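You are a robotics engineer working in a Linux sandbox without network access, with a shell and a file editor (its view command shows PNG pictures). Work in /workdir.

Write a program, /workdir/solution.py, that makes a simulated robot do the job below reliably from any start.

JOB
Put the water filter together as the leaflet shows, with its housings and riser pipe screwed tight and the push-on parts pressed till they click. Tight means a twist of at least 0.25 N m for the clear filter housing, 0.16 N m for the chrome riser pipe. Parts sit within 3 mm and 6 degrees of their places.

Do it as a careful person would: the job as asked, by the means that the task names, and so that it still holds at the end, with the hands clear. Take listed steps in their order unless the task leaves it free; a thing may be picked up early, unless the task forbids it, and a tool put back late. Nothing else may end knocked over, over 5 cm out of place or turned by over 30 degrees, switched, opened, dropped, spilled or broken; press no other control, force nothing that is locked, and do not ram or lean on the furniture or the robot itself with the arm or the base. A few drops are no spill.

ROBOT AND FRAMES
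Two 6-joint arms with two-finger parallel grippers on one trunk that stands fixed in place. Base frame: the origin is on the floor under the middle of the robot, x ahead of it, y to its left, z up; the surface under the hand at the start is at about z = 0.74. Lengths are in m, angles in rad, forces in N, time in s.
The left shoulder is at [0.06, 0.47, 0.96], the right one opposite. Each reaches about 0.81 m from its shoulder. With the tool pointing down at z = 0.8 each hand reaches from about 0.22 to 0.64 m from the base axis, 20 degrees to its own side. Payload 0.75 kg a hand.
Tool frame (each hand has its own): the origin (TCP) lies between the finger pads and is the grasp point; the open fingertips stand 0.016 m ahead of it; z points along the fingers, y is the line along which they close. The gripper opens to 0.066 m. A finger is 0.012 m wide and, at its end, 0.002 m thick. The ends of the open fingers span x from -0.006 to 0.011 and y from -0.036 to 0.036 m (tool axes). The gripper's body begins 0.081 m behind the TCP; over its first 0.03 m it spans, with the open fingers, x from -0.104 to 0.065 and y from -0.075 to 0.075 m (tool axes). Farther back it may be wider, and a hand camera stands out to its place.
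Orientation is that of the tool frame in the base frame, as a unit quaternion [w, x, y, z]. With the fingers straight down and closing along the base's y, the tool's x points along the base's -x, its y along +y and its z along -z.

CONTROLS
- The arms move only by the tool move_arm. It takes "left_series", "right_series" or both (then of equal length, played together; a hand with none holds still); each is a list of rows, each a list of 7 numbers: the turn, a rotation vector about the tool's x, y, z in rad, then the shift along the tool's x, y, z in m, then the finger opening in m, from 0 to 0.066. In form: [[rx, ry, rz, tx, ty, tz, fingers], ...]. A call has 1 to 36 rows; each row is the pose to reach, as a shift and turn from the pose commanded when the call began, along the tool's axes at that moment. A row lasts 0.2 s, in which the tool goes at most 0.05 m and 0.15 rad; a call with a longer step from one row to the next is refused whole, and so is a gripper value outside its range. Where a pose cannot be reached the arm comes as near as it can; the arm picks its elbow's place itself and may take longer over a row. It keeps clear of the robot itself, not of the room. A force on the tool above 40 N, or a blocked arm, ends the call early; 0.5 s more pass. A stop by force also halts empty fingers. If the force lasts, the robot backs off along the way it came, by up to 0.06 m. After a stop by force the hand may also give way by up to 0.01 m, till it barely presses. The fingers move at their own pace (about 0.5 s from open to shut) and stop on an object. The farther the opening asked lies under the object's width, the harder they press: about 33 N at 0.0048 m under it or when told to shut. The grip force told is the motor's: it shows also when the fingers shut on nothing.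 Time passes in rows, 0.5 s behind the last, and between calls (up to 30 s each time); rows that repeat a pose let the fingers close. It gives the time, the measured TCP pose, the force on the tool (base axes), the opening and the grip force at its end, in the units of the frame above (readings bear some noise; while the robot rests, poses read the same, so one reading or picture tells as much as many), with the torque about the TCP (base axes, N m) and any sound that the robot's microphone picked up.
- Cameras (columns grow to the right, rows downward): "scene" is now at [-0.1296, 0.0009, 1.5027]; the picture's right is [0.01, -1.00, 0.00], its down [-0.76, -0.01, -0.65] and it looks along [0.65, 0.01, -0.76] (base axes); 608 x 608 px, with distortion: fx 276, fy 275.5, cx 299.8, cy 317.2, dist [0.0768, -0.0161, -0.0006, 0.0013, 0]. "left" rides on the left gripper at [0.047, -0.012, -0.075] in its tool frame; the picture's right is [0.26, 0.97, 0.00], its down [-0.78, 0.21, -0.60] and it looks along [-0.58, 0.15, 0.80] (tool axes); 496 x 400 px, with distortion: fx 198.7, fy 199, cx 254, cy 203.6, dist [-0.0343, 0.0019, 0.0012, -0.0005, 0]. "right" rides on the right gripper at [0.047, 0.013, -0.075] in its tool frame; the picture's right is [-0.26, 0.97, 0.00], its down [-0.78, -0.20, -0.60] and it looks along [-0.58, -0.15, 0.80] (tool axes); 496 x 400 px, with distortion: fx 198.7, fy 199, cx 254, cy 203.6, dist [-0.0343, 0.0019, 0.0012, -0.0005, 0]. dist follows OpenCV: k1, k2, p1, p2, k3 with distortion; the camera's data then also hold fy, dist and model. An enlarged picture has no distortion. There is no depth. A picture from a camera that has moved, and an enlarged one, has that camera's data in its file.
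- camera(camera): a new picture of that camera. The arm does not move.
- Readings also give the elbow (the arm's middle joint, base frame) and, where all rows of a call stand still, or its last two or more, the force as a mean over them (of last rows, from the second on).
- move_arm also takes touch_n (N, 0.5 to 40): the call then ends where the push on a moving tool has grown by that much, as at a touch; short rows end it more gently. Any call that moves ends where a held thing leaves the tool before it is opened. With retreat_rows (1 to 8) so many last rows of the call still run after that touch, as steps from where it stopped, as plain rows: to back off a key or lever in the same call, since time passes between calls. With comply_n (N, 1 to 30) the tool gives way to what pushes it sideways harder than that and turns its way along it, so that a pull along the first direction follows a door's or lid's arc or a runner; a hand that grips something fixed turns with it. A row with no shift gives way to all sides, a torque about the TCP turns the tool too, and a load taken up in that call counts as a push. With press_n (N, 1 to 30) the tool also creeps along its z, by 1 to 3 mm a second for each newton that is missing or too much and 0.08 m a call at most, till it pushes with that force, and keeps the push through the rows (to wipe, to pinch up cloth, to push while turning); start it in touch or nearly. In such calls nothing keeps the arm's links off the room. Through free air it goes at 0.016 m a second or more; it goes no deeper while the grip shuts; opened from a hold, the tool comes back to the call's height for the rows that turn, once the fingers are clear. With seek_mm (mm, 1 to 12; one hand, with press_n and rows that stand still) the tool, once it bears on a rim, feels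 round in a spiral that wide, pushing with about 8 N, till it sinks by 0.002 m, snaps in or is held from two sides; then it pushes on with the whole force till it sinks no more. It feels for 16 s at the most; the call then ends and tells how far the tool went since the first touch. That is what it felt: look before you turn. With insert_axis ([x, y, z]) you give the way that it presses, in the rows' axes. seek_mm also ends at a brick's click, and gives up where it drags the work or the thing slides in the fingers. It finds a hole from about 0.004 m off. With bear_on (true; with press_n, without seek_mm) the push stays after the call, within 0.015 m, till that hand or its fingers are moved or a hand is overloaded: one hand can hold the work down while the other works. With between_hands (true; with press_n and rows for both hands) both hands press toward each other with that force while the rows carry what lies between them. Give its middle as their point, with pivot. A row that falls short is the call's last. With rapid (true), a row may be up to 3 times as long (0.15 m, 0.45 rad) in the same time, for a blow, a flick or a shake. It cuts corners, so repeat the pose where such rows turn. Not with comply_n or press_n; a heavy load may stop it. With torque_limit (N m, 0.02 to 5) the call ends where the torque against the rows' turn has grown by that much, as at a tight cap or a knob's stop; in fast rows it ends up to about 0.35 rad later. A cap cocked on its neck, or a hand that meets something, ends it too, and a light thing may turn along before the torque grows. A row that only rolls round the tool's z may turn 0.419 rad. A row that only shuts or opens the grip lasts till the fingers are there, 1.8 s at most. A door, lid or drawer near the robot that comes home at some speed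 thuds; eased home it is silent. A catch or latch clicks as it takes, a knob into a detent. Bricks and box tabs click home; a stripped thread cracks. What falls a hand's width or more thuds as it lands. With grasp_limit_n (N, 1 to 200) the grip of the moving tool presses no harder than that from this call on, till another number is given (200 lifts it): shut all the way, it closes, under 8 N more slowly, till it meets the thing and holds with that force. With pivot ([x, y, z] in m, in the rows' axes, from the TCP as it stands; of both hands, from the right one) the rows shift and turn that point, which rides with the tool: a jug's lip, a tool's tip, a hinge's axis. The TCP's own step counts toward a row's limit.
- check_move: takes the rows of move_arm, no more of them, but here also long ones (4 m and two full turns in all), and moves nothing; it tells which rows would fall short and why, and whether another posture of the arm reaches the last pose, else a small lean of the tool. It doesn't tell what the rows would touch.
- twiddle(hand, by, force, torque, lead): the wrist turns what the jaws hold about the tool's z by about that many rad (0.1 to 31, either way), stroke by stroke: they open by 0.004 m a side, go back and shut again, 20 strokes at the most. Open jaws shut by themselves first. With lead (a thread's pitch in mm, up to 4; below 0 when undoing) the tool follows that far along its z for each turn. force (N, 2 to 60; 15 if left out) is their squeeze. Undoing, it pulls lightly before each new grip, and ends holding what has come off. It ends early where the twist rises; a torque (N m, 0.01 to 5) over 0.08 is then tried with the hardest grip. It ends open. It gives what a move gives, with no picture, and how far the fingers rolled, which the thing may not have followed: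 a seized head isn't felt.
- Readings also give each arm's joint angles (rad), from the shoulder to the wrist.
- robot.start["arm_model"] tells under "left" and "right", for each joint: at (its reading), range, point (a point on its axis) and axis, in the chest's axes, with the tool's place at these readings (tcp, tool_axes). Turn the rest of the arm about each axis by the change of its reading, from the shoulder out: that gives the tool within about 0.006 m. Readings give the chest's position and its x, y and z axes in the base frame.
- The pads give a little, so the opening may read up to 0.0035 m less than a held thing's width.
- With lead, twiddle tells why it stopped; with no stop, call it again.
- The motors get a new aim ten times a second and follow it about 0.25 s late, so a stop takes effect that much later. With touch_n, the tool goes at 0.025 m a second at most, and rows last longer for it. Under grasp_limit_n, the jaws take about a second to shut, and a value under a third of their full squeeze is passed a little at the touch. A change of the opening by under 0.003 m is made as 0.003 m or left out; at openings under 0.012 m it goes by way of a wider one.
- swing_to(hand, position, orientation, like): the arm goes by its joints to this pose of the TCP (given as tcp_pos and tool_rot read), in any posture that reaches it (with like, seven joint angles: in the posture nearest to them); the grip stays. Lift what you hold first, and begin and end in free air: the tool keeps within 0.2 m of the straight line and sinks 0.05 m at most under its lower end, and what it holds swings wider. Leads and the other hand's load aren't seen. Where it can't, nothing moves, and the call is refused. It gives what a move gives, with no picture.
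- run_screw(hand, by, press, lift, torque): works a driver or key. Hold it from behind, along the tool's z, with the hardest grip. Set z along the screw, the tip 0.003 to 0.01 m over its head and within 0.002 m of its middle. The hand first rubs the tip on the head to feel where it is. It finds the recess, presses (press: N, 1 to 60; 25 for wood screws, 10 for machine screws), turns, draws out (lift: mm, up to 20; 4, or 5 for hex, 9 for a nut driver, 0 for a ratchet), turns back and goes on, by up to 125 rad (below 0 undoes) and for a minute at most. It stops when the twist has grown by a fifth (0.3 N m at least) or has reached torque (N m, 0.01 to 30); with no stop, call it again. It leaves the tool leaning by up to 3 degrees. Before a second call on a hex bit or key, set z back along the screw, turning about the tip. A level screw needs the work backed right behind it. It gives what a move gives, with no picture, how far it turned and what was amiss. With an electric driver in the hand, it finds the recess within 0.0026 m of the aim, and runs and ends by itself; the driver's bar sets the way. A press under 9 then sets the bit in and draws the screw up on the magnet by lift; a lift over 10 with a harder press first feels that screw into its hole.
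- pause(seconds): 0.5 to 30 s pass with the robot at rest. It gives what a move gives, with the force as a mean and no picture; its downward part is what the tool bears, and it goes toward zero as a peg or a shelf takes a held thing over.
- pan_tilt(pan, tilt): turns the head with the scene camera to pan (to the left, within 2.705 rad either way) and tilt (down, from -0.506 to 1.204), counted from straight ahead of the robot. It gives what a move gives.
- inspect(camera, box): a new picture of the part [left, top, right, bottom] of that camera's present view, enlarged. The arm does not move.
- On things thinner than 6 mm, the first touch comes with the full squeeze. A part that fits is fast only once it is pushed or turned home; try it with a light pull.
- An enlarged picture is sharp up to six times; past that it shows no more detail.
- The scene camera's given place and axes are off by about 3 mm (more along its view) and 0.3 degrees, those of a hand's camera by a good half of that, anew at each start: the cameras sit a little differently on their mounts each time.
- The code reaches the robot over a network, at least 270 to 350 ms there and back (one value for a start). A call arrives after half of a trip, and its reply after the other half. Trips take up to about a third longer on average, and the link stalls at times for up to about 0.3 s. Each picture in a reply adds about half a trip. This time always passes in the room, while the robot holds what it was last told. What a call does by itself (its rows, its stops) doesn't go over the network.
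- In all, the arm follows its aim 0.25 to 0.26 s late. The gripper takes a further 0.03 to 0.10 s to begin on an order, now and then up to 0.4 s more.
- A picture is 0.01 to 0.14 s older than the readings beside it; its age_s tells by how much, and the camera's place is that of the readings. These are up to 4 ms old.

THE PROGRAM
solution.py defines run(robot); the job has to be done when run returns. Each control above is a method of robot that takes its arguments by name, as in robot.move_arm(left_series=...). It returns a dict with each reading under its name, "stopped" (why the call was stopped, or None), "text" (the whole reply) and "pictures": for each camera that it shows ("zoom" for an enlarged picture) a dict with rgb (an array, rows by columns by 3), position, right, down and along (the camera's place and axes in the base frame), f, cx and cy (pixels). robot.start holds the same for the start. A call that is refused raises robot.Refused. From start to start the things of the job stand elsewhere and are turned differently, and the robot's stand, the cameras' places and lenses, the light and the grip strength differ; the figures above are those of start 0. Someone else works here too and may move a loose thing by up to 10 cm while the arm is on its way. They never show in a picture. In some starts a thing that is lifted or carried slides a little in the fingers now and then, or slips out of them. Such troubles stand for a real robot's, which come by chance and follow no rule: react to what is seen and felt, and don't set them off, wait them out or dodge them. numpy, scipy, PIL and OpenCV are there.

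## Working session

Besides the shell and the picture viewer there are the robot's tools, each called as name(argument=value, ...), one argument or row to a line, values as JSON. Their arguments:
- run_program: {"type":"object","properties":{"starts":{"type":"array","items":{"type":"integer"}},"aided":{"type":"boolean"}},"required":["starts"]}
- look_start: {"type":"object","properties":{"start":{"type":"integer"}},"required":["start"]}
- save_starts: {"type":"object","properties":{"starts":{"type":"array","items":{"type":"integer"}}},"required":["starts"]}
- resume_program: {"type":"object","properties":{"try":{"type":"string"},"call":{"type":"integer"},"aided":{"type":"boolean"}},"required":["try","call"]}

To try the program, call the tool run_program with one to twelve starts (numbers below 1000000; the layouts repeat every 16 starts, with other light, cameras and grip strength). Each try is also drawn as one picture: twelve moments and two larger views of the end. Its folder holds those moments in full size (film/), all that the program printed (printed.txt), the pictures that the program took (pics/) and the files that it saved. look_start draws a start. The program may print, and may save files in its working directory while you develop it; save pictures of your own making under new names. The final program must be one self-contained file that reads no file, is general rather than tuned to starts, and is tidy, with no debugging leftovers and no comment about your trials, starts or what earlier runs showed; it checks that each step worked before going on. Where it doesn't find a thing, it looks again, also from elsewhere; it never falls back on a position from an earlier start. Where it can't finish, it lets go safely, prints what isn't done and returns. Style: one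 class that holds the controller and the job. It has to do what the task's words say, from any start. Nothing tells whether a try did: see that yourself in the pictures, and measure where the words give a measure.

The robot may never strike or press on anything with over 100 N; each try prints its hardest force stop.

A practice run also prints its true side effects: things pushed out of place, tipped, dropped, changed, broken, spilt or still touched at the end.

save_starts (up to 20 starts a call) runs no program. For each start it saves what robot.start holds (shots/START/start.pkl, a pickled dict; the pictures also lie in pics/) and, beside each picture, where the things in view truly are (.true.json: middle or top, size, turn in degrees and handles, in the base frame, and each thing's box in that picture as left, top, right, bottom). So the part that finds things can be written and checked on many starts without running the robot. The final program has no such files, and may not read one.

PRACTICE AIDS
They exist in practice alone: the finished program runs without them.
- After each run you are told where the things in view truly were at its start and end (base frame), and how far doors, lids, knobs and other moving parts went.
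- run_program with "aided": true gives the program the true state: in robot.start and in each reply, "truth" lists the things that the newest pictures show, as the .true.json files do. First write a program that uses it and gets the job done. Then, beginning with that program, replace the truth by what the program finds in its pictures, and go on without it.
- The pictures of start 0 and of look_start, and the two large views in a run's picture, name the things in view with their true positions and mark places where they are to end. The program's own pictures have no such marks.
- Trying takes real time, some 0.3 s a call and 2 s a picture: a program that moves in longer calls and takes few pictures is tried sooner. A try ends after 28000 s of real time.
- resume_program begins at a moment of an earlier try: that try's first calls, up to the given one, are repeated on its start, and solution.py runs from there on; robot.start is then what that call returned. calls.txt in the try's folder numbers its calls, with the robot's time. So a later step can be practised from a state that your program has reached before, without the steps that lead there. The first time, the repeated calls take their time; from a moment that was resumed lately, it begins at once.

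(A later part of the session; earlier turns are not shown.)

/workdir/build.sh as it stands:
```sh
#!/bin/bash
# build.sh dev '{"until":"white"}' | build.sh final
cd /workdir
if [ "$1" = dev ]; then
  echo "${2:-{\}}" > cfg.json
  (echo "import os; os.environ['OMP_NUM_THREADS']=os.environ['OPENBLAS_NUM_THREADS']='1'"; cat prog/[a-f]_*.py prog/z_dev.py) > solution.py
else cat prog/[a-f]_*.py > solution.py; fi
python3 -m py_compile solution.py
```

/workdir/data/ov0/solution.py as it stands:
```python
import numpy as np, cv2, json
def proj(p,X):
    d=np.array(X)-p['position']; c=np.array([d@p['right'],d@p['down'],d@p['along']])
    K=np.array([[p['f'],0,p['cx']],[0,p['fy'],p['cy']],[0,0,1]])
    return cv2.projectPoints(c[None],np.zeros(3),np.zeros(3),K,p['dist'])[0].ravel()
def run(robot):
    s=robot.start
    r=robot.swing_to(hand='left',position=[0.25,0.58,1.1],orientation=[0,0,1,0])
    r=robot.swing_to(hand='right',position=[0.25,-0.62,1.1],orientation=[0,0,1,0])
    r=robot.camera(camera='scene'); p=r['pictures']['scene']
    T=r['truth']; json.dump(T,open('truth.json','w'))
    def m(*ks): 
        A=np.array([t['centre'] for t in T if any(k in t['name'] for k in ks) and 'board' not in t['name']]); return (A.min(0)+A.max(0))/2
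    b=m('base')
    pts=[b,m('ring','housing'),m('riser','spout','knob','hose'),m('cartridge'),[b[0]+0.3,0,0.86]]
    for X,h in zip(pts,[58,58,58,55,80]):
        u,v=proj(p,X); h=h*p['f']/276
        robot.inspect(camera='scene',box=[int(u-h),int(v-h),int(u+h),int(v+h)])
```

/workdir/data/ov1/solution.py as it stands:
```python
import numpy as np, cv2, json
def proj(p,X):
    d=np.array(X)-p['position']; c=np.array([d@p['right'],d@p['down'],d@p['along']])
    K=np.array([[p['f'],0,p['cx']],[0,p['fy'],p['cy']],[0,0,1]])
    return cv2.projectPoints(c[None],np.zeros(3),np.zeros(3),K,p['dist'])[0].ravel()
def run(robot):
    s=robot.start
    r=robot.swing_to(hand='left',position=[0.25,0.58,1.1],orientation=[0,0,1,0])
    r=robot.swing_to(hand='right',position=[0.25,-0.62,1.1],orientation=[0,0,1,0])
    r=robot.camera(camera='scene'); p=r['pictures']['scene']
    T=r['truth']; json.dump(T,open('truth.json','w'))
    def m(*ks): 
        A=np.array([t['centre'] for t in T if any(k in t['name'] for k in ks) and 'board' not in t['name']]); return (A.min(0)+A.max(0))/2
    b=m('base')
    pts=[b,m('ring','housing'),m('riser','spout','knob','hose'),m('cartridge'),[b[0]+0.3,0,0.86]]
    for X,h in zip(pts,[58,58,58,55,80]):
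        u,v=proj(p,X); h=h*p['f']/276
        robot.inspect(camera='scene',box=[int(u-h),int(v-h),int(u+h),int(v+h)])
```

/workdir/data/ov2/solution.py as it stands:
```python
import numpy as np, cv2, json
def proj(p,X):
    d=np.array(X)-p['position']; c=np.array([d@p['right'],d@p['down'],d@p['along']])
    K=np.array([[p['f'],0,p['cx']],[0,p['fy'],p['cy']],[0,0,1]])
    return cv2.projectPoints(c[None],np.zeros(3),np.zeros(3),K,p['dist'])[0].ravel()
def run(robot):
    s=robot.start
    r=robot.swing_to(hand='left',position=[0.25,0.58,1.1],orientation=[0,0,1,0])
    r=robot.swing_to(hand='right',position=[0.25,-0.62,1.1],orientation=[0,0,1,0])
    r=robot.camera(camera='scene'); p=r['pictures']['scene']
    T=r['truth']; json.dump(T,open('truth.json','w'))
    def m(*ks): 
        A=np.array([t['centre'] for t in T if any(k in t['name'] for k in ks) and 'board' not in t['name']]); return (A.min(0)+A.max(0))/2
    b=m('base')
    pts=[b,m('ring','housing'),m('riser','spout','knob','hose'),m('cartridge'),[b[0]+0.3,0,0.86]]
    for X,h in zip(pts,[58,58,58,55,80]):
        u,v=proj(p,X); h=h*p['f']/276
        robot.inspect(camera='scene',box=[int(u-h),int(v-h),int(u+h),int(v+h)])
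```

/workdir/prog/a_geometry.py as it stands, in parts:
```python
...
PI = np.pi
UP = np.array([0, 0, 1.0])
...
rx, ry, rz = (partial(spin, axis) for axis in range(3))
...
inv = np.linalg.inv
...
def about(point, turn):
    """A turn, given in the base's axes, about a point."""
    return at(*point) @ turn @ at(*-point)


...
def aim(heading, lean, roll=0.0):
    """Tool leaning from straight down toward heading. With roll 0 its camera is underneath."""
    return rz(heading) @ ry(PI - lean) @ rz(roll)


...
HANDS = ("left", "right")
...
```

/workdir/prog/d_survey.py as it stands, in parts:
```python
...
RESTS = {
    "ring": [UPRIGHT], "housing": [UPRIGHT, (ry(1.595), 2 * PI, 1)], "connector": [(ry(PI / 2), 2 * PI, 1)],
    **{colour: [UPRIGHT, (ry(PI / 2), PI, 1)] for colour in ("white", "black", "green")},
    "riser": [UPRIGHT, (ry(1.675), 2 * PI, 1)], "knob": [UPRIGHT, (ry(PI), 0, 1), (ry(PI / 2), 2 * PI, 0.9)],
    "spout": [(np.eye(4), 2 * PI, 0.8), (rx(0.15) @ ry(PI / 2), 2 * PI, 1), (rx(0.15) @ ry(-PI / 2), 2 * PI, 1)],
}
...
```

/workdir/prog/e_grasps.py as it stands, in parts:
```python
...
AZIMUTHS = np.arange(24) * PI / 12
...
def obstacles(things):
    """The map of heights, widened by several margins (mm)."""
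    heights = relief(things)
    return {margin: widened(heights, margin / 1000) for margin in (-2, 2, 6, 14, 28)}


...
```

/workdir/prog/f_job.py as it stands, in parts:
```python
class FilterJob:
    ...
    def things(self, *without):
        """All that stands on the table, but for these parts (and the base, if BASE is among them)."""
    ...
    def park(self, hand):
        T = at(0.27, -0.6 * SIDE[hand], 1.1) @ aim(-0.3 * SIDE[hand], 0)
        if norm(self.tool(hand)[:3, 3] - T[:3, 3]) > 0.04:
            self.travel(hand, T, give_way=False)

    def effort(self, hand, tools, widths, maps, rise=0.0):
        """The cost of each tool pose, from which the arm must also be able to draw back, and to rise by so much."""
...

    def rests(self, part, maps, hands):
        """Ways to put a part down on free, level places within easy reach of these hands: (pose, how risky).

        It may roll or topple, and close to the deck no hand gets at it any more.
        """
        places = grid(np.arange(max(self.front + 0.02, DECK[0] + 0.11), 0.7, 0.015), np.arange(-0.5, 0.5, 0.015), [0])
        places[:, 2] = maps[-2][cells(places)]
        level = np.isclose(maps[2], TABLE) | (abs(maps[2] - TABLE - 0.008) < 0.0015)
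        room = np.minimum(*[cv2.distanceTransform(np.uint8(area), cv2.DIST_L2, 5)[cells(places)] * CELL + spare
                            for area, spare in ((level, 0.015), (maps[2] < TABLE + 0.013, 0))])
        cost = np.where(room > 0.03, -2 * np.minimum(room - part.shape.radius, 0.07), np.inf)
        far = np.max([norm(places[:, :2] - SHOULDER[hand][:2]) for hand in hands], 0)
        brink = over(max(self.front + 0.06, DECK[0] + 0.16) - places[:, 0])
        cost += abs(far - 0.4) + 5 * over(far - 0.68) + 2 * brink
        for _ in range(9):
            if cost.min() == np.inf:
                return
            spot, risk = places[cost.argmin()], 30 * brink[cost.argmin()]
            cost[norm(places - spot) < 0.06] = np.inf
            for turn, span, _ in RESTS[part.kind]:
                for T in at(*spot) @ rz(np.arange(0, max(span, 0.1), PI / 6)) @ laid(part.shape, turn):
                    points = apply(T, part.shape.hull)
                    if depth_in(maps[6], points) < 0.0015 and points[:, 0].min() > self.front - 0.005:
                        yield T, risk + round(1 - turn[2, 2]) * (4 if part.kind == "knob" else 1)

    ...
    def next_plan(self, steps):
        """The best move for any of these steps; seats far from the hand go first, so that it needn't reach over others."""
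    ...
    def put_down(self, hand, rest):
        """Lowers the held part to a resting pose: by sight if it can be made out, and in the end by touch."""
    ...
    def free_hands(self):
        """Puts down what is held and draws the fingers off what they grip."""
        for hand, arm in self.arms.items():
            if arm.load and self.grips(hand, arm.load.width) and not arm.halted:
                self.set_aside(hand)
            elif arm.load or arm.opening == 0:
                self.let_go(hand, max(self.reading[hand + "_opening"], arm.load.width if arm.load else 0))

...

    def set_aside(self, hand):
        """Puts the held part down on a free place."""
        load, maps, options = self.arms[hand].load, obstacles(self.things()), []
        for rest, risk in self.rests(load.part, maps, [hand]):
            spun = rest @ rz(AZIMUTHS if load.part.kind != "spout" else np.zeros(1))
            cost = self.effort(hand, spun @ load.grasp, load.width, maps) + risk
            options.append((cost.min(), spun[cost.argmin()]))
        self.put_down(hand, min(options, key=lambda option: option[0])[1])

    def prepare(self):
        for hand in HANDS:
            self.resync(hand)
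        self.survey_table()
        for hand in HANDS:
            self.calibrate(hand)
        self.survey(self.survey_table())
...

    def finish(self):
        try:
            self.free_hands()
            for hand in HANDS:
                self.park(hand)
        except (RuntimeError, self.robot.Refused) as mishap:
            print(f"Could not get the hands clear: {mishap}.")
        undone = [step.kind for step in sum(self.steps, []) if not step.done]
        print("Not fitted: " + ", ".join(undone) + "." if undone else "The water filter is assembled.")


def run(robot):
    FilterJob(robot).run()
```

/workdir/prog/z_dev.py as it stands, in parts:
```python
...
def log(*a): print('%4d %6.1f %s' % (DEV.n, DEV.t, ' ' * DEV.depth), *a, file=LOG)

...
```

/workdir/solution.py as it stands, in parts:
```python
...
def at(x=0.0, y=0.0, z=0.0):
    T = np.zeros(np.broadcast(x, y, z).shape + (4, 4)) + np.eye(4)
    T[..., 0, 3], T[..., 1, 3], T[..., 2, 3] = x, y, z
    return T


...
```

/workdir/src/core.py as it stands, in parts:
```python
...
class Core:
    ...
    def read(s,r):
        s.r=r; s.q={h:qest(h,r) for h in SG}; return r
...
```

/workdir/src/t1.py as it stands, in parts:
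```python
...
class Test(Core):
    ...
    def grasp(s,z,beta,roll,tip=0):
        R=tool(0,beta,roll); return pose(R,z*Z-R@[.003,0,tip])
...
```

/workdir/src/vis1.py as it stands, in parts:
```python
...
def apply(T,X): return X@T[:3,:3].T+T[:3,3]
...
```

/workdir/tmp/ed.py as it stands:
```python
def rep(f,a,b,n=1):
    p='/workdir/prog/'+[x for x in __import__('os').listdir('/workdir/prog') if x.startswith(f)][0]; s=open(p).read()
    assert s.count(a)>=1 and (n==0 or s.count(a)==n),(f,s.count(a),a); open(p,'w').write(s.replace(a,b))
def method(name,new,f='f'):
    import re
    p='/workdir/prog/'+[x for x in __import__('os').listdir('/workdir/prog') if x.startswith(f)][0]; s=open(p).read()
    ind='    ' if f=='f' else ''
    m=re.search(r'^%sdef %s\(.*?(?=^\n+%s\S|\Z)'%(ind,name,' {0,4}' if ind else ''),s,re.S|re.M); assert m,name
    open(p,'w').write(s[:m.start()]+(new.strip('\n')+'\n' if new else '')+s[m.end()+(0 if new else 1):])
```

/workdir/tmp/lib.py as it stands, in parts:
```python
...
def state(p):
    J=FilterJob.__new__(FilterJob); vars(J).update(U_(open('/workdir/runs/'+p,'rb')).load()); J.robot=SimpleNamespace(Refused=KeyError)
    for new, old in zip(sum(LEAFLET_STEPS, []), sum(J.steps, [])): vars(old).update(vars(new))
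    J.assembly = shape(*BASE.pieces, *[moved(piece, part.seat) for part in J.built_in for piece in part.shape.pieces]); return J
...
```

```bash
cd /workdir && grep -n "def laid" -A12 prog/*.py && grep -n "RESTS" -A12 prog/d_survey.py | head -50; grep -n "def aim" -A8 prog/a_geometry.py; cat tmp/ed.py; sed -n 1,60p tmp/mc.py
```

```text
prog/d_survey.py:31:def laid(thing, turn):
prog/d_survey.py-32-    """The shape so turned, with its centre over the origin and its lowest point at height 0."""
prog/d_survey.py-33-    x, y, _ = apply(turn, thing.centre)
prog/d_survey.py-34-    return at(-x, -y, -apply(turn, thing.skin)[:, 2].min()) @ turn
prog/d_survey.py-35-
prog/d_survey.py-36-
prog/d_survey.py-37-def set_down(thing, T, heights):
prog/d_survey.py-38-    """The pose T, raised or lowered until the shape's first piece rests on the map."""
prog/d_survey.py-39-    foot = apply(T, thing.foot)
prog/d_survey.py-40-    foot = foot[foot[:, 2] < foot[:, 2].min() + 0.0004]
prog/d_survey.py-41-    return at(z=np.percentile(heights[cells(foot)], 92) - foot[:, 2].min()) @ T
prog/d_survey.py-42-
prog/d_survey.py-43-
55:RESTS = {
56-    "ring": [UPRIGHT], "housing": [UPRIGHT, (ry(1.595), 2 * PI, 1)], "connector": [(ry(PI / 2), 2 * PI, 1)],
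57-    **{colour: [UPRIGHT, (ry(PI / 2), PI, 1)] for colour in ("white", "black", "green")},
58-    "riser": [UPRIGHT, (ry(1.675), 2 * PI, 1)], "knob": [UPRIGHT, (ry(PI), 0, 1), (ry(PI / 2), 2 * PI, 0.9)],
59-    "spout": [(np.eye(4), 2 * PI, 0.8), (rx(0.15) @ ry(PI / 2), 2 * PI, 1), (rx(0.15) @ ry(-PI / 2), 2 * PI, 1)],
60-}
61-
62-
63-# ---------------------------------------------------------------- finding things
64-
65-# Where each paint lies in (green - red, blue - green) / brightness, its spread there, and its range of brightness.
66-PAINTS = {
67-    "red": (-0.8, -0.03, 0.16, 0.15, 9), "orange": (-0.57, -0.3, 0.14, 0.2, 9), "blue": (0.24, 0.6, 0.2, 0.12, 9),
--
187:    for turn, span, likely in RESTS[kind]:
188-        poses, lying = [], at(z=TABLE + 0.008) @ laid(thing, turn)
189-        for heading in np.arange(0, span + 1e-6, min(0.011 / thing.radius, 0.26)):
190-            middle = apply(rz(heading) @ lying, thing.painted.mean(0))
191-            poses.append(at(*(on_level(view, seed, middle[2]) - middle)) @ rz(heading) @ lying)
192-        guesses, matches = [], search(view, thing, poses, 1.3 * thing.radius * scale, coarse, paints)
193-        opposite = [match for match in matches if match[1][:3, 2] @ matches[0][1][:3, 2] < -0.8]
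194-        for _, T, shift in matches[:3] + opposite[:2]:
195-            T = slid(view, thing, T, shift)
196-            level = set_down(thing, T, heights)
197-            uneven = np.ptp(heights[cells(apply(level, thing.hull))]) > 0.002
198-            for U in [level, toppled(thing, level, heights)] if uneven else [level]:
199-                back = project(view, apply(T, thing.centre)) - project(view, apply(U, thing.centre))
109:def aim(heading, lean, roll=0.0):
110-    """Tool leaning from straight down toward heading. With roll 0 its camera is underneath."""
111-    return rz(heading) @ ry(PI - lean) @ rz(roll)
112-
113-
114-# ---------------------------------------------------------------- arms
115-
116-HANDS = ("left", "right")
117-OTHER = {"left": "right", "right": "left"}
def rep(f,a,b,n=1):
    p='/workdir/prog/'+[x for x in __import__('os').listdir('/workdir/prog') if x.startswith(f)][0]; s=open(p).read()
    assert s.count(a)>=1 and (n==0 or s.count(a)==n),(f,s.count(a),a); open(p,'w').write(s.replace(a,b))
def method(name,new,f='f'):
    import re
    p='/workdir/prog/'+[x for x in __import__('os').listdir('/workdir/prog') if x.startswith(f)][0]; s=open(p).read()
    ind='    ' if f=='f' else ''
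    m=re.search(r'^%sdef %s\(.*?(?=^\n+%s\S|\Z)'%(ind,name,' {0,4}' if ind else ''),s,re.S|re.M); assert m,name
    open(p,'w').write(s[:m.start()]+(new.strip('\n')+'\n' if new else '')+s[m.end()+(0 if new else 1):])
exec(open('/workdir/tmp/lib.py').read())
rng=np.random.default_rng(int(sys.argv[1])); runs=sorted(glob.glob('/workdir/runs/05[13]_start*')); t0=time.time()
while time.time()-t0<float(sys.argv[2]):
    run=os.path.basename(runs[rng.integers(len(runs))]); L=[l.split() for l in open(f'/workdir/runs/{run}/log.txt') if '=== ADVANCE' in l]
    kd=rng.choice(['ring','white','housing','connector','riser','spout','knob']); L=[l for l in L if l[4]==kd]
    if not L: continue
    n=int(L[-1 if kd=='ring' else 0][0]); J=state(run+'/st/%04d.pkl'%n)
    for a in J.arms.values(): a.unlucky=[]
    steps=[s for s in sum(J.steps,[]) if s.kind==kd and not s.done][:1]
    if not steps or not J.loose(kd) or steps[0].part: continue
    part=J.loose(kd)[0]
    for o in J.loose(kd)[1:]: o.kind='ring' if False else o.kind
    H=relief(J.things(part)); c0=apply(part.pose,part.shape.centre); mode=rng.choice(['moved','dropped'])
    for k in range(200):
        turn=RESTS[kd][rng.integers(len(RESTS[kd]))][0]
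        if mode=='moved': c=c0[:2]+rng.uniform(-.08,.08,2)
        else: c=c0[:2]+rng.uniform(0,1)*(apply(J.base(),np.array([steps[0].x,0,0]))-c0)[:2]+rng.normal(0,.05,2)
        T=set_down(part.shape,at(*c,TABLE)@rz(rng.uniform(0,7))@laid(part.shape,turn),H); P=apply(T,part.shape.skin)
        if depth_in(H,P)<.0005 and P[:,2].min()<TABLE+.0105 and c[0]>J.front-.01: break
    else: continue
    part.pose=T; keep=J.loose; J.loose=lambda kind=None: keep(kind) if kind is None else [part]
    out=[]
    for m in range(5):
        try: p=J.next_plan(steps)
        except RuntimeError: out.append('FAIL'); break
        out.append('%s%.0f'%(p.part.kind[:3],p.cost))
        if p.rest is None: break
        p.part.pose=p.rest@rz(p.spin)
    else: out.append('LOOP')
    print(run,n,kd,mode,np.round(c*1000),'tilt%d'%np.degrees(np.arccos(T[2,2])),'h%d'%np.degrees(bearing(T[:3,2])),*out,flush=True)
    if out[-1] in('FAIL','LOOP'): pickle.dump((run,n,kd,T),open('/workdir/tmp/mc_%s_%d.pkl'%(sys.argv[1],time.time()-t0),'wb'))
```

```bash
cd /workdir && cp -r prog bak/prog_062 && cat > tmp/p1.py <<'EOF'
exec(open('/workdir/tmp/ed.py').read())
rep('f', "    def rests(self, part, maps, hands):", "    def rests(self, part, maps, hands, ways=None):")
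rep('f', "            for turn, span, _ in RESTS[part.kind]:", "            for turn, span, _ in ways or RESTS[part.kind]:")
method('set_aside', '''
    def set_aside(self, hand):
        """Puts the held part down on a free place: so that it rests, or failing that, as it hangs in the fingers."""
        load, maps = self.arms[hand].load, obstacles(self.things())
        for ways in (None, [(aim(0, 0.2) @ inv(load.grasp), 2 * PI, 1)]):
            options = [(np.inf, None)]
            for rest, risk in self.rests(load.part, maps, [hand], ways):
                spun = rest @ rz(np.zeros(1) if ways or load.part.kind == "spout" else AZIMUTHS)
                cost = self.effort(hand, spun @ load.grasp, load.width, maps) + risk
                options.append((cost.min(), spun[cost.argmin()]))
            cost, rest = min(options, key=lambda option: option[0])
            if cost < np.inf:
                return self.put_down(hand, rest)
        raise RuntimeError(f"there is no place to put the {load.part.kind} down")
''')
method('finish', '''
    def finish(self):
        for _ in range(3):
            try:
                self.free_hands()
                for hand in HANDS:
                    self.park(hand)
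                break
            except (RuntimeError, self.robot.Refused) as mishap:
                print(f"The hands aren't clear yet: {mishap}.")
        undone = [step.kind for step in sum(self.steps, []) if not step.done]
        print("Not fitted: " + ", ".join(undone) + "." if undone else "The water filter is assembled.")
''')
EOF
python tmp/p1.py && diff bak/prog_062/f_job.py prog/f_job.py; cat tmp/lib.py; cat > tmp/sa.py <<'EOF'
exec(open('/workdir/tmp/lib.py').read())
run='053_start64'
L=[l.split() for l in open(f'/workdir/runs/{run}/log.txt') if '=== ADVANCE' in l]
for kd in ['ring','white','housing','connector','riser','spout','knob']:
    n=int([l for l in L if l[4]==kd][-1][0]); J=state(run+'/st/%04d.pkl'%n)
    steps=[s for s in sum(J.steps,[]) if s.kind==kd and not s.done][:1]
    p=J.next_plan(steps); p.part.pose=None; out=[]
    pads=apply(inv(p.grasp),p.grasp[2,3]*UP)
    for sw in (0,.5,-.5,1,-1,1.5,-1.5):
        g=p.grasp@about(pads,ry(sw))
        J.arms[p.hand].load=SimpleNamespace(part=p.part,grasp=g,width=p.width)
        res=[]
        J.put_down=lambda hand,rest: res.append((int(np.degrees(np.arccos(np.clip(rest[2,2],-1,1)))), round(float(np.arccos(-(rest@g)[2,2])),1)))
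        try: J.set_aside(p.hand); out.append('%.1f:%s'%(sw,res[0]))
        except RuntimeError as e: out.append('%.1f:NONE'%sw)
    print(kd,*out,flush=True)
EOF
./build.sh dev '{}' && python tmp/sa.py
```

```text
435c435
<     def rests(self, part, maps, hands):
---
>     def rests(self, part, maps, hands, ways=None):
454c454
<             for turn, span, _ in RESTS[part.kind]:
---
>             for turn, span, _ in ways or RESTS[part.kind]:
938,944c938,949
<         """Puts the held part down on a free place."""
<         load, maps, options = self.arms[hand].load, obstacles(self.things()), []
<         for rest, risk in self.rests(load.part, maps, [hand]):
<             spun = rest @ rz(AZIMUTHS if load.part.kind != "spout" else np.zeros(1))
<             cost = self.effort(hand, spun @ load.grasp, load.width, maps) + risk
<             options.append((cost.min(), spun[cost.argmin()]))
<         self.put_down(hand, min(options, key=lambda option: option[0])[1])
---
>         """Puts the held part down on a free place: so that it rests, or failing that, as it hangs in the fingers."""
>         load, maps = self.arms[hand].load, obstacles(self.things())
>         for ways in (None, [(aim(0, 0.2) @ inv(load.grasp), 2 * PI, 1)]):
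>             options = [(np.inf, None)]
>             for rest, risk in self.rests(load.part, maps, [hand], ways):
>                 spun = rest @ rz(np.zeros(1) if ways or load.part.kind == "spout" else AZIMUTHS)
>                 cost = self.effort(hand, spun @ load.grasp, load.width, maps) + risk
>                 options.append((cost.min(), spun[cost.argmin()]))
>             cost, rest = min(options, key=lambda option: option[0])
>             if cost < np.inf:
>                 return self.put_down(hand, rest)
>         raise RuntimeError(f"there is no place to put the {load.part.kind} down")
977,982c982,989
<         try:
<             self.free_hands()
<             for hand in HANDS:
<                 self.park(hand)
<         except (RuntimeError, self.robot.Refused) as mishap:
<             print(f"Could not get the hands clear: {mishap}.")
---
>         for _ in range(3):
>             try:
>                 self.free_hands()
>                 for hand in HANDS:
>                     self.park(hand)
>                 break
>             except (RuntimeError, self.robot.Refused) as mishap:
>                 print(f"The hands aren't clear yet: {mishap}.")
import pickle,glob,sys,time,os
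os.environ['OMP_NUM_THREADS']=os.environ['OPENBLAS_NUM_THREADS']='1'
for f in sorted(glob.glob('/workdir/prog/[a-f]_*.py')): exec(compile(open(f).read(),f,'exec'))
from PIL import Image
np.set_printoptions(precision=1,suppress=True,linewidth=200)
DIRS=sorted(glob.glob('/workdir/runs/02[78]*'))
def load(i): return pickle.load(open(DIRS[i]+'/data.pkl','rb'))
def draw(view,thing,T,im=None,k=1,col=(255,0,0)):
    im=cv2.resize(view.rgb,None,fx=k,fy=k,interpolation=cv2.INTER_CUBIC) if im is None else im
    P,uv,n,c=seen_edges(view,thing,T)
    for v in uv.reshape(-1,2): im[int(round((v[1]+.5)*k-.5)),int(round((v[0]+.5)*k-.5))]=col
    return im
KEY={'base':'base','ring':'ring','white s':'white','black':'black','green m':'green','clear':'housing','riser':'riser','spout':'spout','knob':'knob','connector':'connector','green h':'gboard','beige':'bboard'}
def kind(t): return [v for k,v in KEY.items() if k in t['name']].__add__([t['name']])[0]
NAMED = {**SHAPES, 'BASE': BASE, 'GB': GREEN_BOARD, 'BB': BEIGE_BOARD, 'LEAF': LEAFLET}
class U_(pickle.Unpickler):
    def persistent_load(s, k): return NAMED[k]
def state(p):
    J=FilterJob.__new__(FilterJob); vars(J).update(U_(open('/workdir/runs/'+p,'rb')).load()); J.robot=SimpleNamespace(Refused=KeyError)
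    for new, old in zip(sum(LEAFLET_STEPS, []), sum(J.steps, [])): vars(old).update(vars(new))
    J.assembly = shape(*BASE.pieces, *[moved(piece, part.seat) for part in J.built_in for piece in part.shape.pieces]); return J
def desc(G): return 'l%.1f%s'%(np.arccos(np.clip(-G[2,2],-1,1)),'u' if G[2,0]>0 else 'd')
import json
@lru_cache(None)
def zooms(run):
    F=sorted(glob.glob('/workdir/runs/%s/pics/*_zoom.png'%run),key=lambda f:int(os.path.basename(f).split('_')[0]))
    return dict(zip([int(l.split()[0]) for l in open('/workdir/runs/%s/calls.txt'%run) if 'inspect' in l],[f[:-4] for f in F]))
def pic(run,n,J,camera=None):
    p=zooms(run)[n]; d=json.load(open(p+'.json')); d['rgb']=np.array(Image.open(p+'.png').convert('RGB')); v=as_view(d)
    v.camera='scene' if v.told[2,3]>1.45 else min(HANDS,key=lambda h:norm(v.told[:3,3]-SHOULDER[h])) if camera is None else camera; v.play=.0015
    if v.camera!='scene': v.q=inverse(v.camera,v.told@inv(J.arms[v.camera].mount))
    v.pose=J.camera_pose(v,J.state); return v
def first_state(run): return state(run+'/st/'+sorted(os.listdir('/workdir/runs/'+run+'/st'))[0])
def plan_of(run,J):
    L=[l.split() for l in open('/workdir/runs/'+run+'/log.txt') if ' large LEAF' in l]; n=int(L[1][0])
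    plan=plan_view([pic(run,k,J) for k in range(n-7,n+1)]); paints=paints_in(plan.rgb,white_in(plan.rgb))
    plan.rgb=plan.rgb[:np.flatnonzero(paints["wood"].mean(1) > 80).max() - 22]; plan.camera='scene'; return plan
ring 0.0:(0, 0.2) 0.5:(0, 0.3) -0.5:(0, 0.7) 1.0:(0, 0.8) -1.0:(57, 0.2) 1.5:(85, 0.2) -1.5:(85, 0.2)
white 0.0:(0, 0.8) 0.5:(0, 0.3) -0.5:(0, 1.3) 1.0:(0, 0.2) -1.0:(91, 0.2) 1.5:(0, 0.7) -1.5:(120, 0.2)
housing 0.0:(0, 0.8) 0.5:(91, 0.4) -0.5:(0, 0.3) 1.0:(91, 0.3) -1.0:(0, 0.2) 1.5:(91, 0.7) -1.5:(0, 0.7)
connector 0.0:(90, 0.8) 0.5:(90, 0.3) -0.5:(28, 0.2) 1.0:(90, 0.2) -1.0:(0, 0.2) 1.5:(143, 0.2) -1.5:(28, 0.2)
riser 0.0:(0, 1.0) 0.5:(95, 0.2) -0.5:(0, 0.5) 1.0:(95, 0.3) -1.0:(0, 0.0) 1.5:(154, 0.2) -1.5:(0, 0.5)
spout 0.0:(90, 0.6) 0.5:(0, 0.5) -0.5:(90, 0.1) 1.0:(0, 0.0) -1.0:(103, 0.2) 1.5:(0, 0.5) -1.5:(131, 0.2)
knob 0.0:(0, 0.2) 0.5:(0, 0.3) -0.5:(0, 0.7) 1.0:(57, 0.2) -1.0:(57, 0.2) 1.5:NONE -1.5:NONE
```

```bash
cd /workdir && cat > tmp/sa2.py <<'EOF'
exec(open('/workdir/tmp/lib.py').read())
run='053_start64'; kd='knob'
J=state(run+'/st/1008.pkl')
steps=[s for s in sum(J.steps,[]) if s.kind==kd and not s.done][:1]
p=J.next_plan(steps); p.part.pose=None
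pads=apply(inv(p.grasp),p.grasp[2,3]*UP); print(pads*1000, p.grasp[:3,3]*1000)
g=p.grasp@about(pads,ry(1.5)); maps=obstacles(J.things())
R=list(J.rests(p.part,maps,[p.hand],[(aim(0,.2)@inv(g),2*PI,1)])); print(len(R))
for r,_ in R[:3]: print((r@g)[:3,3]*1000, J.effort(p.hand,(r@g)[None],p.width,maps))
EOF
python tmp/sa2.py
```

```text
[ 0.5  0.  -0.1] [ 0.6  0.  21.4]
96
[ 451.2 -470.   754.1] [inf]
[ 452.9 -476.4  754.1] [inf]
[ 457.6 -481.1  754.1] [inf]
```

```bash
cd /workdir && cat > tmp/p2.py <<'EOF'
exec(open('/workdir/tmp/ed.py').read())
method('set_aside', '''
    def set_aside(self, hand):
        """Puts the held part down on a free place: so that it rests, or failing that, as it hangs in the fingers."""
        load, maps = self.arms[hand].load, obstacles(self.things())
        resting = RESTS[load.part.kind], np.zeros(1) if load.part.kind == "spout" else AZIMUTHS, 0
        hanging = [(aim(0, 0.2) @ inv(load.grasp), 2 * PI, 1)], np.zeros(1), 0.006
        for ways, spins, gap in (resting, hanging):
            options = [(np.inf, None)]
            for rest, risk in self.rests(load.part, maps, [hand], ways):
                spun = at(z=gap) @ rest @ rz(spins)
                cost = self.effort(hand, spun @ load.grasp, load.width, maps) + risk
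                options.append((cost.min(), spun[cost.argmin()]))
            cost, rest = min(options, key=lambda option: option[0])
            if cost < np.inf:
                return self.put_down(hand, rest)
        raise RuntimeError(f"there is no place to put the {load.part.kind} down")
''')
EOF
python tmp/p2.py && ./build.sh dev '{}' && python tmp/sa.py && ./build.sh final && awk 'length>130' solution.py; python -m pyflakes solution.py 2>&1 | head; grep -n "open(\|pickle\|json\|import " solution.py; wc solution.py; cp solution.py bak/solution_063.py; cp -r prog bak/prog_063
```

```text
ring 0.0:(0, 0.2) 0.5:(0, 0.3) -0.5:(0, 0.7) 1.0:(0, 0.8) -1.0:(57, 0.2) 1.5:(85, 0.2) -1.5:(85, 0.2)
white 0.0:(0, 0.8) 0.5:(0, 0.3) -0.5:(0, 1.3) 1.0:(0, 0.2) -1.0:(91, 0.2) 1.5:(0, 0.7) -1.5:(120, 0.2)
housing 0.0:(0, 0.8) 0.5:(91, 0.4) -0.5:(0, 0.3) 1.0:(91, 0.3) -1.0:(0, 0.2) 1.5:(91, 0.7) -1.5:(0, 0.7)
connector 0.0:(90, 0.8) 0.5:(90, 0.3) -0.5:(28, 0.2) 1.0:(90, 0.2) -1.0:(0, 0.2) 1.5:(143, 0.2) -1.5:(28, 0.2)
riser 0.0:(0, 1.0) 0.5:(95, 0.2) -0.5:(0, 0.5) 1.0:(95, 0.3) -1.0:(0, 0.0) 1.5:(154, 0.2) -1.5:(0, 0.5)
spout 0.0:(90, 0.6) 0.5:(0, 0.5) -0.5:(90, 0.1) 1.0:(0, 0.0) -1.0:(103, 0.2) 1.5:(0, 0.5) -1.5:(131, 0.2)
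knob 0.0:(0, 0.2) 0.5:(0, 0.3) -0.5:(0, 0.7) 1.0:(57, 0.2) -1.0:(57, 0.2) 1.5:(85, 0.2) -1.5:(85, 0.2)
python3.13: No module named pyflakes
6:from contextlib import suppress
7:from functools import lru_cache, partial
8:from itertools import product
9:from types import SimpleNamespace
11:import cv2
12:import numpy as np
13:from scipy.ndimage import gaussian_filter1d
14:from scipy.optimize import linprog
15:from scipy.spatial.transform import Rotation
  1951  12804 103588 solution.py
```

```bash
cd /workdir && cat prog/a_geometry.py prog/b_shapes.py
```

```text
"""Assembles the water filter: rings, cartridges, housings, connector, riser, spout and knob.

Poses are 4 x 4 matrices in the robot's base frame. A part's own frame has its origin at the foot
of its axis and z up as it sits when fitted. The filter base has x from its socket to its stud.
"""
from contextlib import suppress
from functools import lru_cache, partial
from itertools import product
from types import SimpleNamespace

import cv2
import numpy as np
from scipy.ndimage import gaussian_filter1d
from scipy.optimize import linprog
from scipy.spatial.transform import Rotation

PI = np.pi
UP = np.array([0, 0, 1.0])
TABLE = 0.74

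# ---------------------------------------------------------------- poses


def spin(axis, angle):
    """Turn about the x (0), y (1) or z (2) axis, for any array of angles."""
    i, j = (axis + 1) % 3, (axis + 2) % 3
    T = np.zeros(np.shape(angle) + (4, 4)) + np.eye(4)
    T[..., i, i] = T[..., j, j] = np.cos(angle)
    T[..., j, i], T[..., i, j] = np.sin(angle), -np.sin(angle)
    return T


rx, ry, rz = (partial(spin, axis) for axis in range(3))


def at(x=0.0, y=0.0, z=0.0):
    T = np.zeros(np.broadcast(x, y, z).shape + (4, 4)) + np.eye(4)
    T[..., 0, 3], T[..., 1, 3], T[..., 2, 3] = x, y, z
    return T


def pose(R, p):
    T = at(*p)
    T[:3, :3] = Rotation.from_matrix(R).as_matrix()
    return T


def nudge(x):
    """The pose for a rotation vector and a shift."""
    T = at(*x[3:6])
    T[:3, :3] = Rotation.from_rotvec(x[:3]).as_matrix()
    return T


def size_of(T):
    """The rotation vector and the shift of a pose."""
    return np.concatenate([Rotation.from_matrix(T[..., :3, :3]).as_rotvec(), T[..., :3, 3]], -1)


inv = np.linalg.inv


def apply(T, points):
    return points @ np.swapaxes(T[..., :3, :3], -1, -2) + (T[:3, 3] if T.ndim == 2 else T[..., None, :3, 3])


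def norm(v):
    return np.linalg.norm(v, axis=-1)


def unit(v):
    return v / (norm(v)[..., None] + 1e-12)


def bearing(v):
    return np.arctan2(v[..., 1], v[..., 0])


def wrap(angle):
    return (angle + PI) % (2 * PI) - PI


def about(point, turn):
    """A turn, given in the base's axes, about a point."""
    return at(*point) @ turn @ at(*-point)


def between(A, B, step, turn=0.1):
    """Poses along the straight way from A to B, without A."""
    rotation, shift = size_of(B @ inv(A))[:3], B[:3, 3] - A[:3, 3]
    count = int(max(1, norm(shift) / step, norm(rotation) / turn)) + 1
    return np.array([about(A[:3, 3], nudge(np.r_[rotation, shift] * k / count)) @ A for k in range(1, count + 1)])


def strides(poses):
    """How many rows of a move each step from one pose to the next takes up."""
    steps = size_of(inv(poses[:-1]) @ poses[1:])
    return np.maximum(norm(steps[:, :3]) / 0.138, norm(steps[:, 3:]) / 0.045)


def over(value):
    return np.maximum(value, 0)


def grid(*axes):
    return np.stack(np.meshgrid(*axes, indexing="ij"), -1).reshape(-1, len(axes))


def aim(heading, lean, roll=0.0):
    """Tool leaning from straight down toward heading. With roll 0 its camera is underneath."""
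    return rz(heading) @ ry(PI - lean) @ rz(roll)


# ---------------------------------------------------------------- arms

HANDS = ("left", "right")
OTHER = {"left": "right", "right": "left"}
SIDE = {"left": -1, "right": 1}
SHOULDER = {"left": np.array([0.06, 0.47, 0.96]), "right": np.array([0.06, -0.47, 0.96])}
JOINT_LOW = np.array([-1.9, -1.75, 0.5, -2.95, 0.2, -2.97])
JOINT_HIGH = np.array([1.9, 1.19, 3.0, 2.95, 2.1, 2.97])
STIFFNESS = np.array([72, 255, 380, 100, 130, 10])
WIDE = 0.066


def links(hand, q):
    """Frames of the upper arm, the forearm, the wrist and the tool."""
    side = SIDE[hand]
    upper = at(*SHOULDER[hand]) @ rz(side * q[..., 0]) @ ry(q[..., 1])
    fore = upper @ at(0.06, 0, 0.3) @ ry(q[..., 2] - PI / 2)
    wrist = fore @ at(0.3) @ rx(side * q[..., 3]) @ ry(q[..., 4])
    return upper, fore, wrist, wrist @ rx(side * q[..., 5]) @ at(0.2) @ ry(PI / 2)


def forward(hand, q):
    return links(hand, q)[3]


def inverse(hand, T):
    """Joint angles with the elbow up and the wrist bent forward; NaN beyond the arm's length."""
    side = SIDE[hand]
    wrist = T[..., :3, 3] - 0.2 * T[..., :3, 2] - SHOULDER[hand]
    upper, fore, slant = np.hypot(0.06, 0.3), 0.3, np.arctan2(0.06, 0.3)
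    span = np.where(norm(wrist) < upper + fore, np.maximum(norm(wrist), 0.05), np.nan)
    shoulder = (np.arctan2(norm(wrist[..., :2]), wrist[..., 2]) - slant
                - np.arccos((upper ** 2 + span ** 2 - fore ** 2) / (2 * upper * span)))
    elbow = PI + slant - np.arccos((upper ** 2 + fore ** 2 - span ** 2) / (2 * upper * fore))
    M = ry(PI / 2 - shoulder - elbow) @ rz(-bearing(wrist)) @ T @ ry(-PI / 2)
    return np.stack([side * bearing(wrist), shoulder, elbow,
                     side * np.arctan2(M[..., 1, 0], -M[..., 2, 0]),
                     np.arccos(np.clip(M[..., 0, 0], -1, 1)),
                     side * np.arctan2(M[..., 0, 1], M[..., 0, 2])], -1)


def strain(q):
    """How awkward a posture is; infinite where the joints can't take it."""
    cost = (over(0.9 - q[..., 2]) * 4 + over(0.45 - q[..., 4]) * 5 + over(q[..., 4] - 1.8) * 3
            + over(abs(q[..., 3]) - 1.2) * 0.6 + over(abs(q[..., 5]) - 2.6) * 2 + over(q[..., 1] - 1.05) * 6)
    return np.where(((q > JOINT_LOW) & (q < JOINT_HIGH)).all(-1), cost, np.inf)


def nearest_hand(point):
    return min(HANDS, key=lambda hand: norm(point - SHOULDER[hand]))


def skeleton(hand, q):
    """Points that lie within some centimetres of all of the forearm and the gripper."""
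    _, fore, _, tool = links(hand, q)
    gripper = np.array([[0, 0, -20], [0, 0, -150], [0, 55, -85], [0, -55, -85], [-80, 0, -110], [40, 0, -80]]) / 1000
    return np.concatenate([apply(fore, grid([0, 0.1, 0.2, 0.3], [0], [0])), apply(tool, gripper)], -2)


def joint_axes(hand, q):
    upper, fore, wrist, tool = links(hand, q)
    side = SIDE[hand]
    axes = [side * UP, upper[:3, 1], fore[:3, 1], side * fore[:3, 0], wrist[:3, 1], side * wrist[:3, 0]]
    return np.array(axes), np.array([T[:3, 3] for T in (upper, upper, fore, wrist, wrist, wrist)]), tool


def jacobian(hand, q):
    """Turn and shift of the tool for each joint's turn."""
    axes, points, tool = joint_axes(hand, q)
    return np.vstack([axes.T, np.cross(axes, tool[:3, 3] - points).T])


def slack(hand, q):
    """By how much each joint's command has to lead it: against its load, and against friction."""
    axes, points, tool = joint_axes(hand, q)
    masses = [(0.8, points[1] + 0.75 * (points[2] - points[1]), 1),
              (0.75, points[2] + 0.62 * (points[3] - points[2]), 2),
              (0.85, apply(tool, np.array([-0.01, 0, -0.115])), 5)]
    load = sum((axes * np.cross(centre - points, -9.81 * mass * UP)).sum(1) * (np.arange(6) <= last)
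               for mass, centre, last in masses)
    sag = np.array([0, 4.2, 0, 0, 0, 0]) - np.array([0, 3.15, 1.7, 12, 12, 12]) * load
    friction = np.array([1.7, 7.4, 5, 4, 4.8, 2.8]) + np.array([0, 0.85, 0.6, 0, 0, 0]) * abs(load)
    return sag / 1000, friction / 1000


# The gripper's body as boxes in the tool frame (mm): x from, x to, half width in y, z from, z to.
GRIPPER = np.array([[-39, 31, 24, -100, -56], [-27, 27, 77, -98, -70], [25, 63, 25, -92, -66],
                    [-113, -35, 27, -132, -91], [-32, 32, 32, -215, -98]]) / 1000


def finger_section(z):
    """A finger's extent in x and its thickness at this place along the tool."""
    back = np.clip((0.016 - z) / 0.064, 0, 1)
    return -0.002 - 0.025 * back, 0.008 + 0.019 * back, np.minimum(0.002 + 0.0346 * back, 0.03)


def in_gripper(points, opening, margin):
    x, y, z = points[..., 0], abs(points[..., 1]), points[..., 2]
    low, high, thick = finger_section(z)
    hit = ((z < 0.016 + margin) & (z > -0.07) & (x > low - margin) & (x < high + margin)
           & (y > opening / 2 - margin) & (y < opening / 2 + thick + margin))
    for x0, x1, half, z0, z1 in GRIPPER + 2 * margin * np.array([-1, 1, 1, -1, 1]):
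        hit |= (x > x0) & (x < x1) & (y < half) & (z > z0) & (z < z1)
    return hit


def finger_points(play):
    """Points of the shut fingers and of the room that they take when opened by play."""
    points = []
    for z in np.array([16, 11, 4, -4, -13, -24, -36, -48, -60]) / 1000:
        low, high, thick = finger_section(z)
        ys = np.array([1e-6, (play / 2 + thick) / 2, play / 2 + thick])
        points.append(grid(np.linspace(low, high, 3), np.r_[ys, -ys], [z]))
    return np.concatenate(points)


def body_points():
    points = []
    for x0, x1, half, z0, z1 in GRIPPER:
        low, high = np.array([x0, -half, z0]), np.array([x1, half, z1])
        box = grid(*[np.linspace(a, b, int((b - a) / 0.028) + 2) for a, b in zip(low, high)])
        points.append(box[(np.isclose(box, low) | np.isclose(box, high)).any(1)])
    return np.concatenate(points)


PLAY = 0.012
FINGERS, BODY = finger_points(PLAY), body_points()
FOREARM = grid(np.linspace(0.05, 0.33, 9), [-0.035, 0, 0.035], [-0.035, 0.035])


def fingers_at(width):
    return FINGERS + np.sign(FINGERS) * [0, 0.5, 0] * np.asarray(width)[..., None, None]


# ---------------------------------------------------------------- shapes

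QUARTERS = (np.arange(4) + 0.5) / 4
RAY = np.r_[np.arange(1, 8), np.geomspace(8, 130, 22)][:, None, None] / 1000


def circle(angle):
    return np.stack([np.cos(angle), np.sin(angle), 0 * angle], -1)


def lathe(profile, colour=None, creases=(), place=np.eye(4)):
    """A turned piece. profile: radius and height in mm, from its foot round the outside to its top."""
    corners = np.array(profile, float) / 1000
    sides = np.diff(corners, axis=0)
    foot = corners[:, 1].min() - 0.001
    section = np.zeros((int((corners[:, 1].max() - foot) * 4000) + 5, int(corners[:, 0].max() * 4000) + 5), np.uint8)
    cv2.fillPoly(section, [np.round((corners - [0, foot]) * 4000).astype(np.int32)], 1)
    skin = [r * circle(np.linspace(0, 2 * PI, int(r * 3500) + 2)) + z * UP
            for a, b in zip(corners, corners[1:]) for r, z in np.linspace(a, b, int(norm(b - a) / 0.0018) + 2)]
    return SimpleNamespace(corners=corners, lengths=norm(sides), normals=unit(sides[:, ::-1] * [1, -1]), foot=foot,
                           section=cv2.erode(section, np.ones((3, 3))) > 0, creases=creases, colour=colour,
                           place=place, skin=np.concatenate(skin), outline=lathe_outline)


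def slab(half_x, half_y, height, radius=0, colour=None, place=np.eye(4)):
    """The top of a box whose edges are rounded by radius (mm)."""
    size = np.array([half_x, half_y, height, radius]) / 1000
    skin = grid(*[np.linspace(-half, half, int(half / 0.001) + 2) for half in size[:2]], [size[2]])
    return SimpleNamespace(size=size, section=None, colour=colour, place=place, skin=skin, outline=slab_outline)


def moved(piece, T):
    return SimpleNamespace(**{**vars(piece), "place": T @ piece.place})


def shape(*pieces, extras=()):
    """Pieces are seen and solid; extras are only solid."""
    skins = [apply(piece.place, piece.skin) for piece in (*pieces, *extras)]
    skin = np.concatenate(skins).astype(np.float32)
    painted = np.concatenate([points for piece, points in zip(pieces, skins) if piece.colour])
    _, spread = np.unique(np.round(skin / 0.005).astype(int) @ [1, 1000, 1000000], return_index=True)
    centre = (skin.min(0) + skin.max(0)).astype(float) / 2
    return SimpleNamespace(pieces=pieces, skin=skin, hull=skin[spread], foot=skins[0], colour=pieces[0].colour,
                           painted=np.random.default_rng(0).permutation(painted)[:240], centre=centre,
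                           radius=norm(skin - centre).max())


def lathe_outline(piece, eye):
    """Short runs of four points along the edges: points, tangents, outward directions, is it a contour."""
    corners, normals, runs = piece.corners, piece.normals, []
    for k in range(1, len(corners) - 1):
        count = max(8, round(corners[k, 0] * 2 * PI / 0.006))
        out = circle((np.arange(count)[:, None] + QUARTERS) * 2 * PI / count)
        points = corners[k, 0] * out + corners[k, 1] * UP
        view = eye - points.mean(1)
        before, after = (r * (out.mean(1) * view).sum(1) + z * view[:, 2] for r, z in normals[k - 1:k + 1])
        convex = normals[k - 1, 0] * normals[k, 1] > normals[k - 1, 1] * normals[k, 0]
        contour = (before * after < 0) & convex
        seen = contour | ((before > 0) & (after > 0) & (k in piece.creases))
        r, z = normals[k - 1] + normals[k]
        tangent = out[..., [1, 0, 2]] * [-1, 1, 0]
        runs.append((points[seen], tangent[seen], (r * out + z * UP)[seen], contour[seen]))
    for k, (r, z) in enumerate(normals):
        count = round(piece.lengths[k] / 0.005)
        graze = (corners[k, 0] - z * (eye[2] - corners[k, 1]) / max(r, 0.3)) / max(norm(eye[:2]), 1e-6)
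        if count and r > 0.3 and abs(graze) < 0.98:
            steps = ((np.arange(count)[:, None] + QUARTERS) / count)[..., None]
            along = corners[k] + steps * (corners[k + 1] - corners[k])
            for out in circle(bearing(eye) + np.arccos(graze) * np.array([-1, 1])):
                points = along[..., :1] * out + along[..., 1:] * UP
                runs.append((points, 0 * points + r * UP - z * out, 0 * points + r * out + z * UP, np.ones(count, bool)))
    return runs


def slab_outline(piece, eye):
    half_x, half_y, height, radius = piece.size
    runs = []
    for k, out in enumerate(circle(np.arange(4) * PI / 2)):
        half, reach = (half_x, half_y) if k % 2 else (half_y, half_x)
        along, count = np.cross(UP, out), int(half / 0.0032)
        middle = out * (reach - radius) + (height - radius) * UP
        view = eye - middle - along * ((eye - middle) @ along)
        across = unit(np.cross(along, view))
        graze = radius / norm(view) * unit(view) + across * np.sign(across @ out)
        if graze[2] > 0 or radius == 0:
            steps = ((np.arange(count)[:, None] + QUARTERS) / count * 2 - 1)[..., None]
            points = middle + radius * graze + along * steps * (half - 0.005)
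            runs.append((points, 0 * points + along, 0 * points + graze, np.ones(count, bool)))
    return runs


def within(thing, points):
    """Which points, given in the shape's frame, lie in its turned pieces."""
    hit = np.zeros(points.shape[:-1], bool)
    for piece in thing.pieces:
        if piece.section is not None:
            local = apply(inv(piece.place), points)
            rows, columns = piece.section.shape
            hit |= piece.section[np.clip(np.rint((local[..., 2] - piece.foot) * 4000).astype(int), 0, rows - 1),
                                 np.minimum(np.rint(norm(local[..., :2]) * 4000).astype(int), columns - 1)]
    return hit


def facing(thing, points, eye):
    return ~within(thing, points + RAY * unit(eye - points)).any(0)


def outline(thing, eye):
    runs = []
    for piece in thing.pieces:
        R = piece.place[:3, :3].T
        runs += [(points @ R + piece.place[:3, 3], tangents @ R, outward @ R, contour)
                 for points, tangents, outward, contour in piece.outline(piece, apply(inv(piece.place), eye))]
    runs = [np.concatenate(column) for column in zip(*runs)]
    seen = facing(thing, runs[0][:, 1:3].mean(1), eye)
    return [column[seen] for column in runs]


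BOSS = [(0, 31), (21.3, 31), (21.3, 42), (19, 43.8), (17.16, 43.8), (17.16, 32), (4.96, 32), (4.96, 46), (3, 48), (0, 48)]
BOSS_X, SOCKET_X, STUD_X = (-0.078, 0.0, 0.078), -0.136, 0.138
BASE = shape(slab(158, 45.22, 32.1, 7.7, "white"),
             *[lathe(BOSS, None, (4, 7), at(x)) for x in BOSS_X],
             lathe([(0, 31), (9.9, 31), (9.9, 44), (6.5, 44), (4.42, 42.2), (4.42, 33), (0, 33)], None, (4,), at(SOCKET_X)),
             lathe([(0, 31), (5.1, 31), (5.1, 40), (3.5, 41.7), (0, 41.7)], None, (), at(STUD_X)))
BOARD_RIM = [slab(150, 1.5, 11, place=at(y=y)) for y in (-0.1185, 0.1185)] + \
            [slab(1.5, 120, 11, place=at(x)) for x in (-0.1485, 0.1485)]
GREEN_BOARD = shape(slab(150, 120, 8, 0, "mint"), *[slab(2, 110, 15, place=at(x)) for x in (-0.085, -0.055)], extras=BOARD_RIM)
BEIGE_BOARD = shape(slab(150, 120, 8, 0, "beige"),
                    lathe([(0, 8), (5, 8), (5, 17), (4, 18), (0, 18)], None, (3,), at(-0.01, -0.06)),
                    lathe([(0, 8), (9, 8), (9, 22), (4.5, 22), (4.5, 9), (0, 9)], None, (2, 3), at(-0.1, 0.07)), extras=BOARD_RIM)
LEAFLET = shape(slab(153, 210, 2, 0, "white", ry(-PI / 3) @ at(0.153)), extras=[slab(97, 210, 3, place=at(0.097))])


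def cartridge(colour):
    return shape(lathe([(5.2, 0), (15, 0), (15, 6), (14.3, 6.5), (14.3, 73.5), (15, 74), (15, 80), (7, 80), (5.2, 78),
                        (5.2, 0)], colour, (6, 7)))


# In the order in which they are looked for: the plainest colours first.
SHAPES = {
    "ring": shape(lathe([(22.5, 0.1), (22.6, 0), (26.5, 0), (26.5, 4), (22.5, 4), (22.5, 0.1), (22.6, 0)], "red")),
    "housing": shape(lathe([(21.6, 0), (26.7, 0), (26.7, 20), (25.4, 20), (21.6, 20), (21.6, 0), (26.7, 0)], "blue", (2,)),
                     lathe([(0, 20), (25.4, 20), (25.4, 77.4), (24, 83), (20.4, 87.5), (16, 90.2), (11, 91), (0, 91)])),
    "knob": shape(lathe([(0, 10), (3.7, 10), (3.7, 0), (12.7, 0), (12.7, 12.7), (10.5, 16), (0, 16)], "blue", (2,))),
    "connector": shape(lathe([(0, 12), (9, 12), (9, 27), (8, 28), (4, 28), (4, 32), (4.9, 32), (4.1, 37.2), (4.8, 37.3),
                              (3.5, 43), (0, 43)], "orange", (1,)),
                       lathe([(0, 0), (2.3, 0), (4, 1.8), (4, 12), (0, 12)], "orange")),
    "green": cartridge("green"), "black": cartridge("black"), "white": cartridge("white"),
    "riser": shape(lathe([(0, 0), (13.8, 0), (13.8, 15), (11, 18), (0, 18)], "chrome"),
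                   lathe([(0, 18), (7.5, 18), (7.5, 76), (5, 76), (5, 86.3), (3.3, 88), (0, 88)], "chrome")),
    "spout": shape(lathe([(0, 0), (12, 0), (12, 27.5), (3.5, 27.5), (3.5, 35.5), (2.3, 36.7), (0, 36.7)], "chrome"),
                   lathe([(0, 11), (4.5, 11), (4.5, 48), (0, 48)], "chrome", (), at(z=0.0195) @ rx(PI / 2 - 0.06)),
                   lathe([(0, 4.7), (4.5, 4.7), (4.5, 14.3), (0, 14.3)], "chrome", (), at(y=-0.0552))),
}
```

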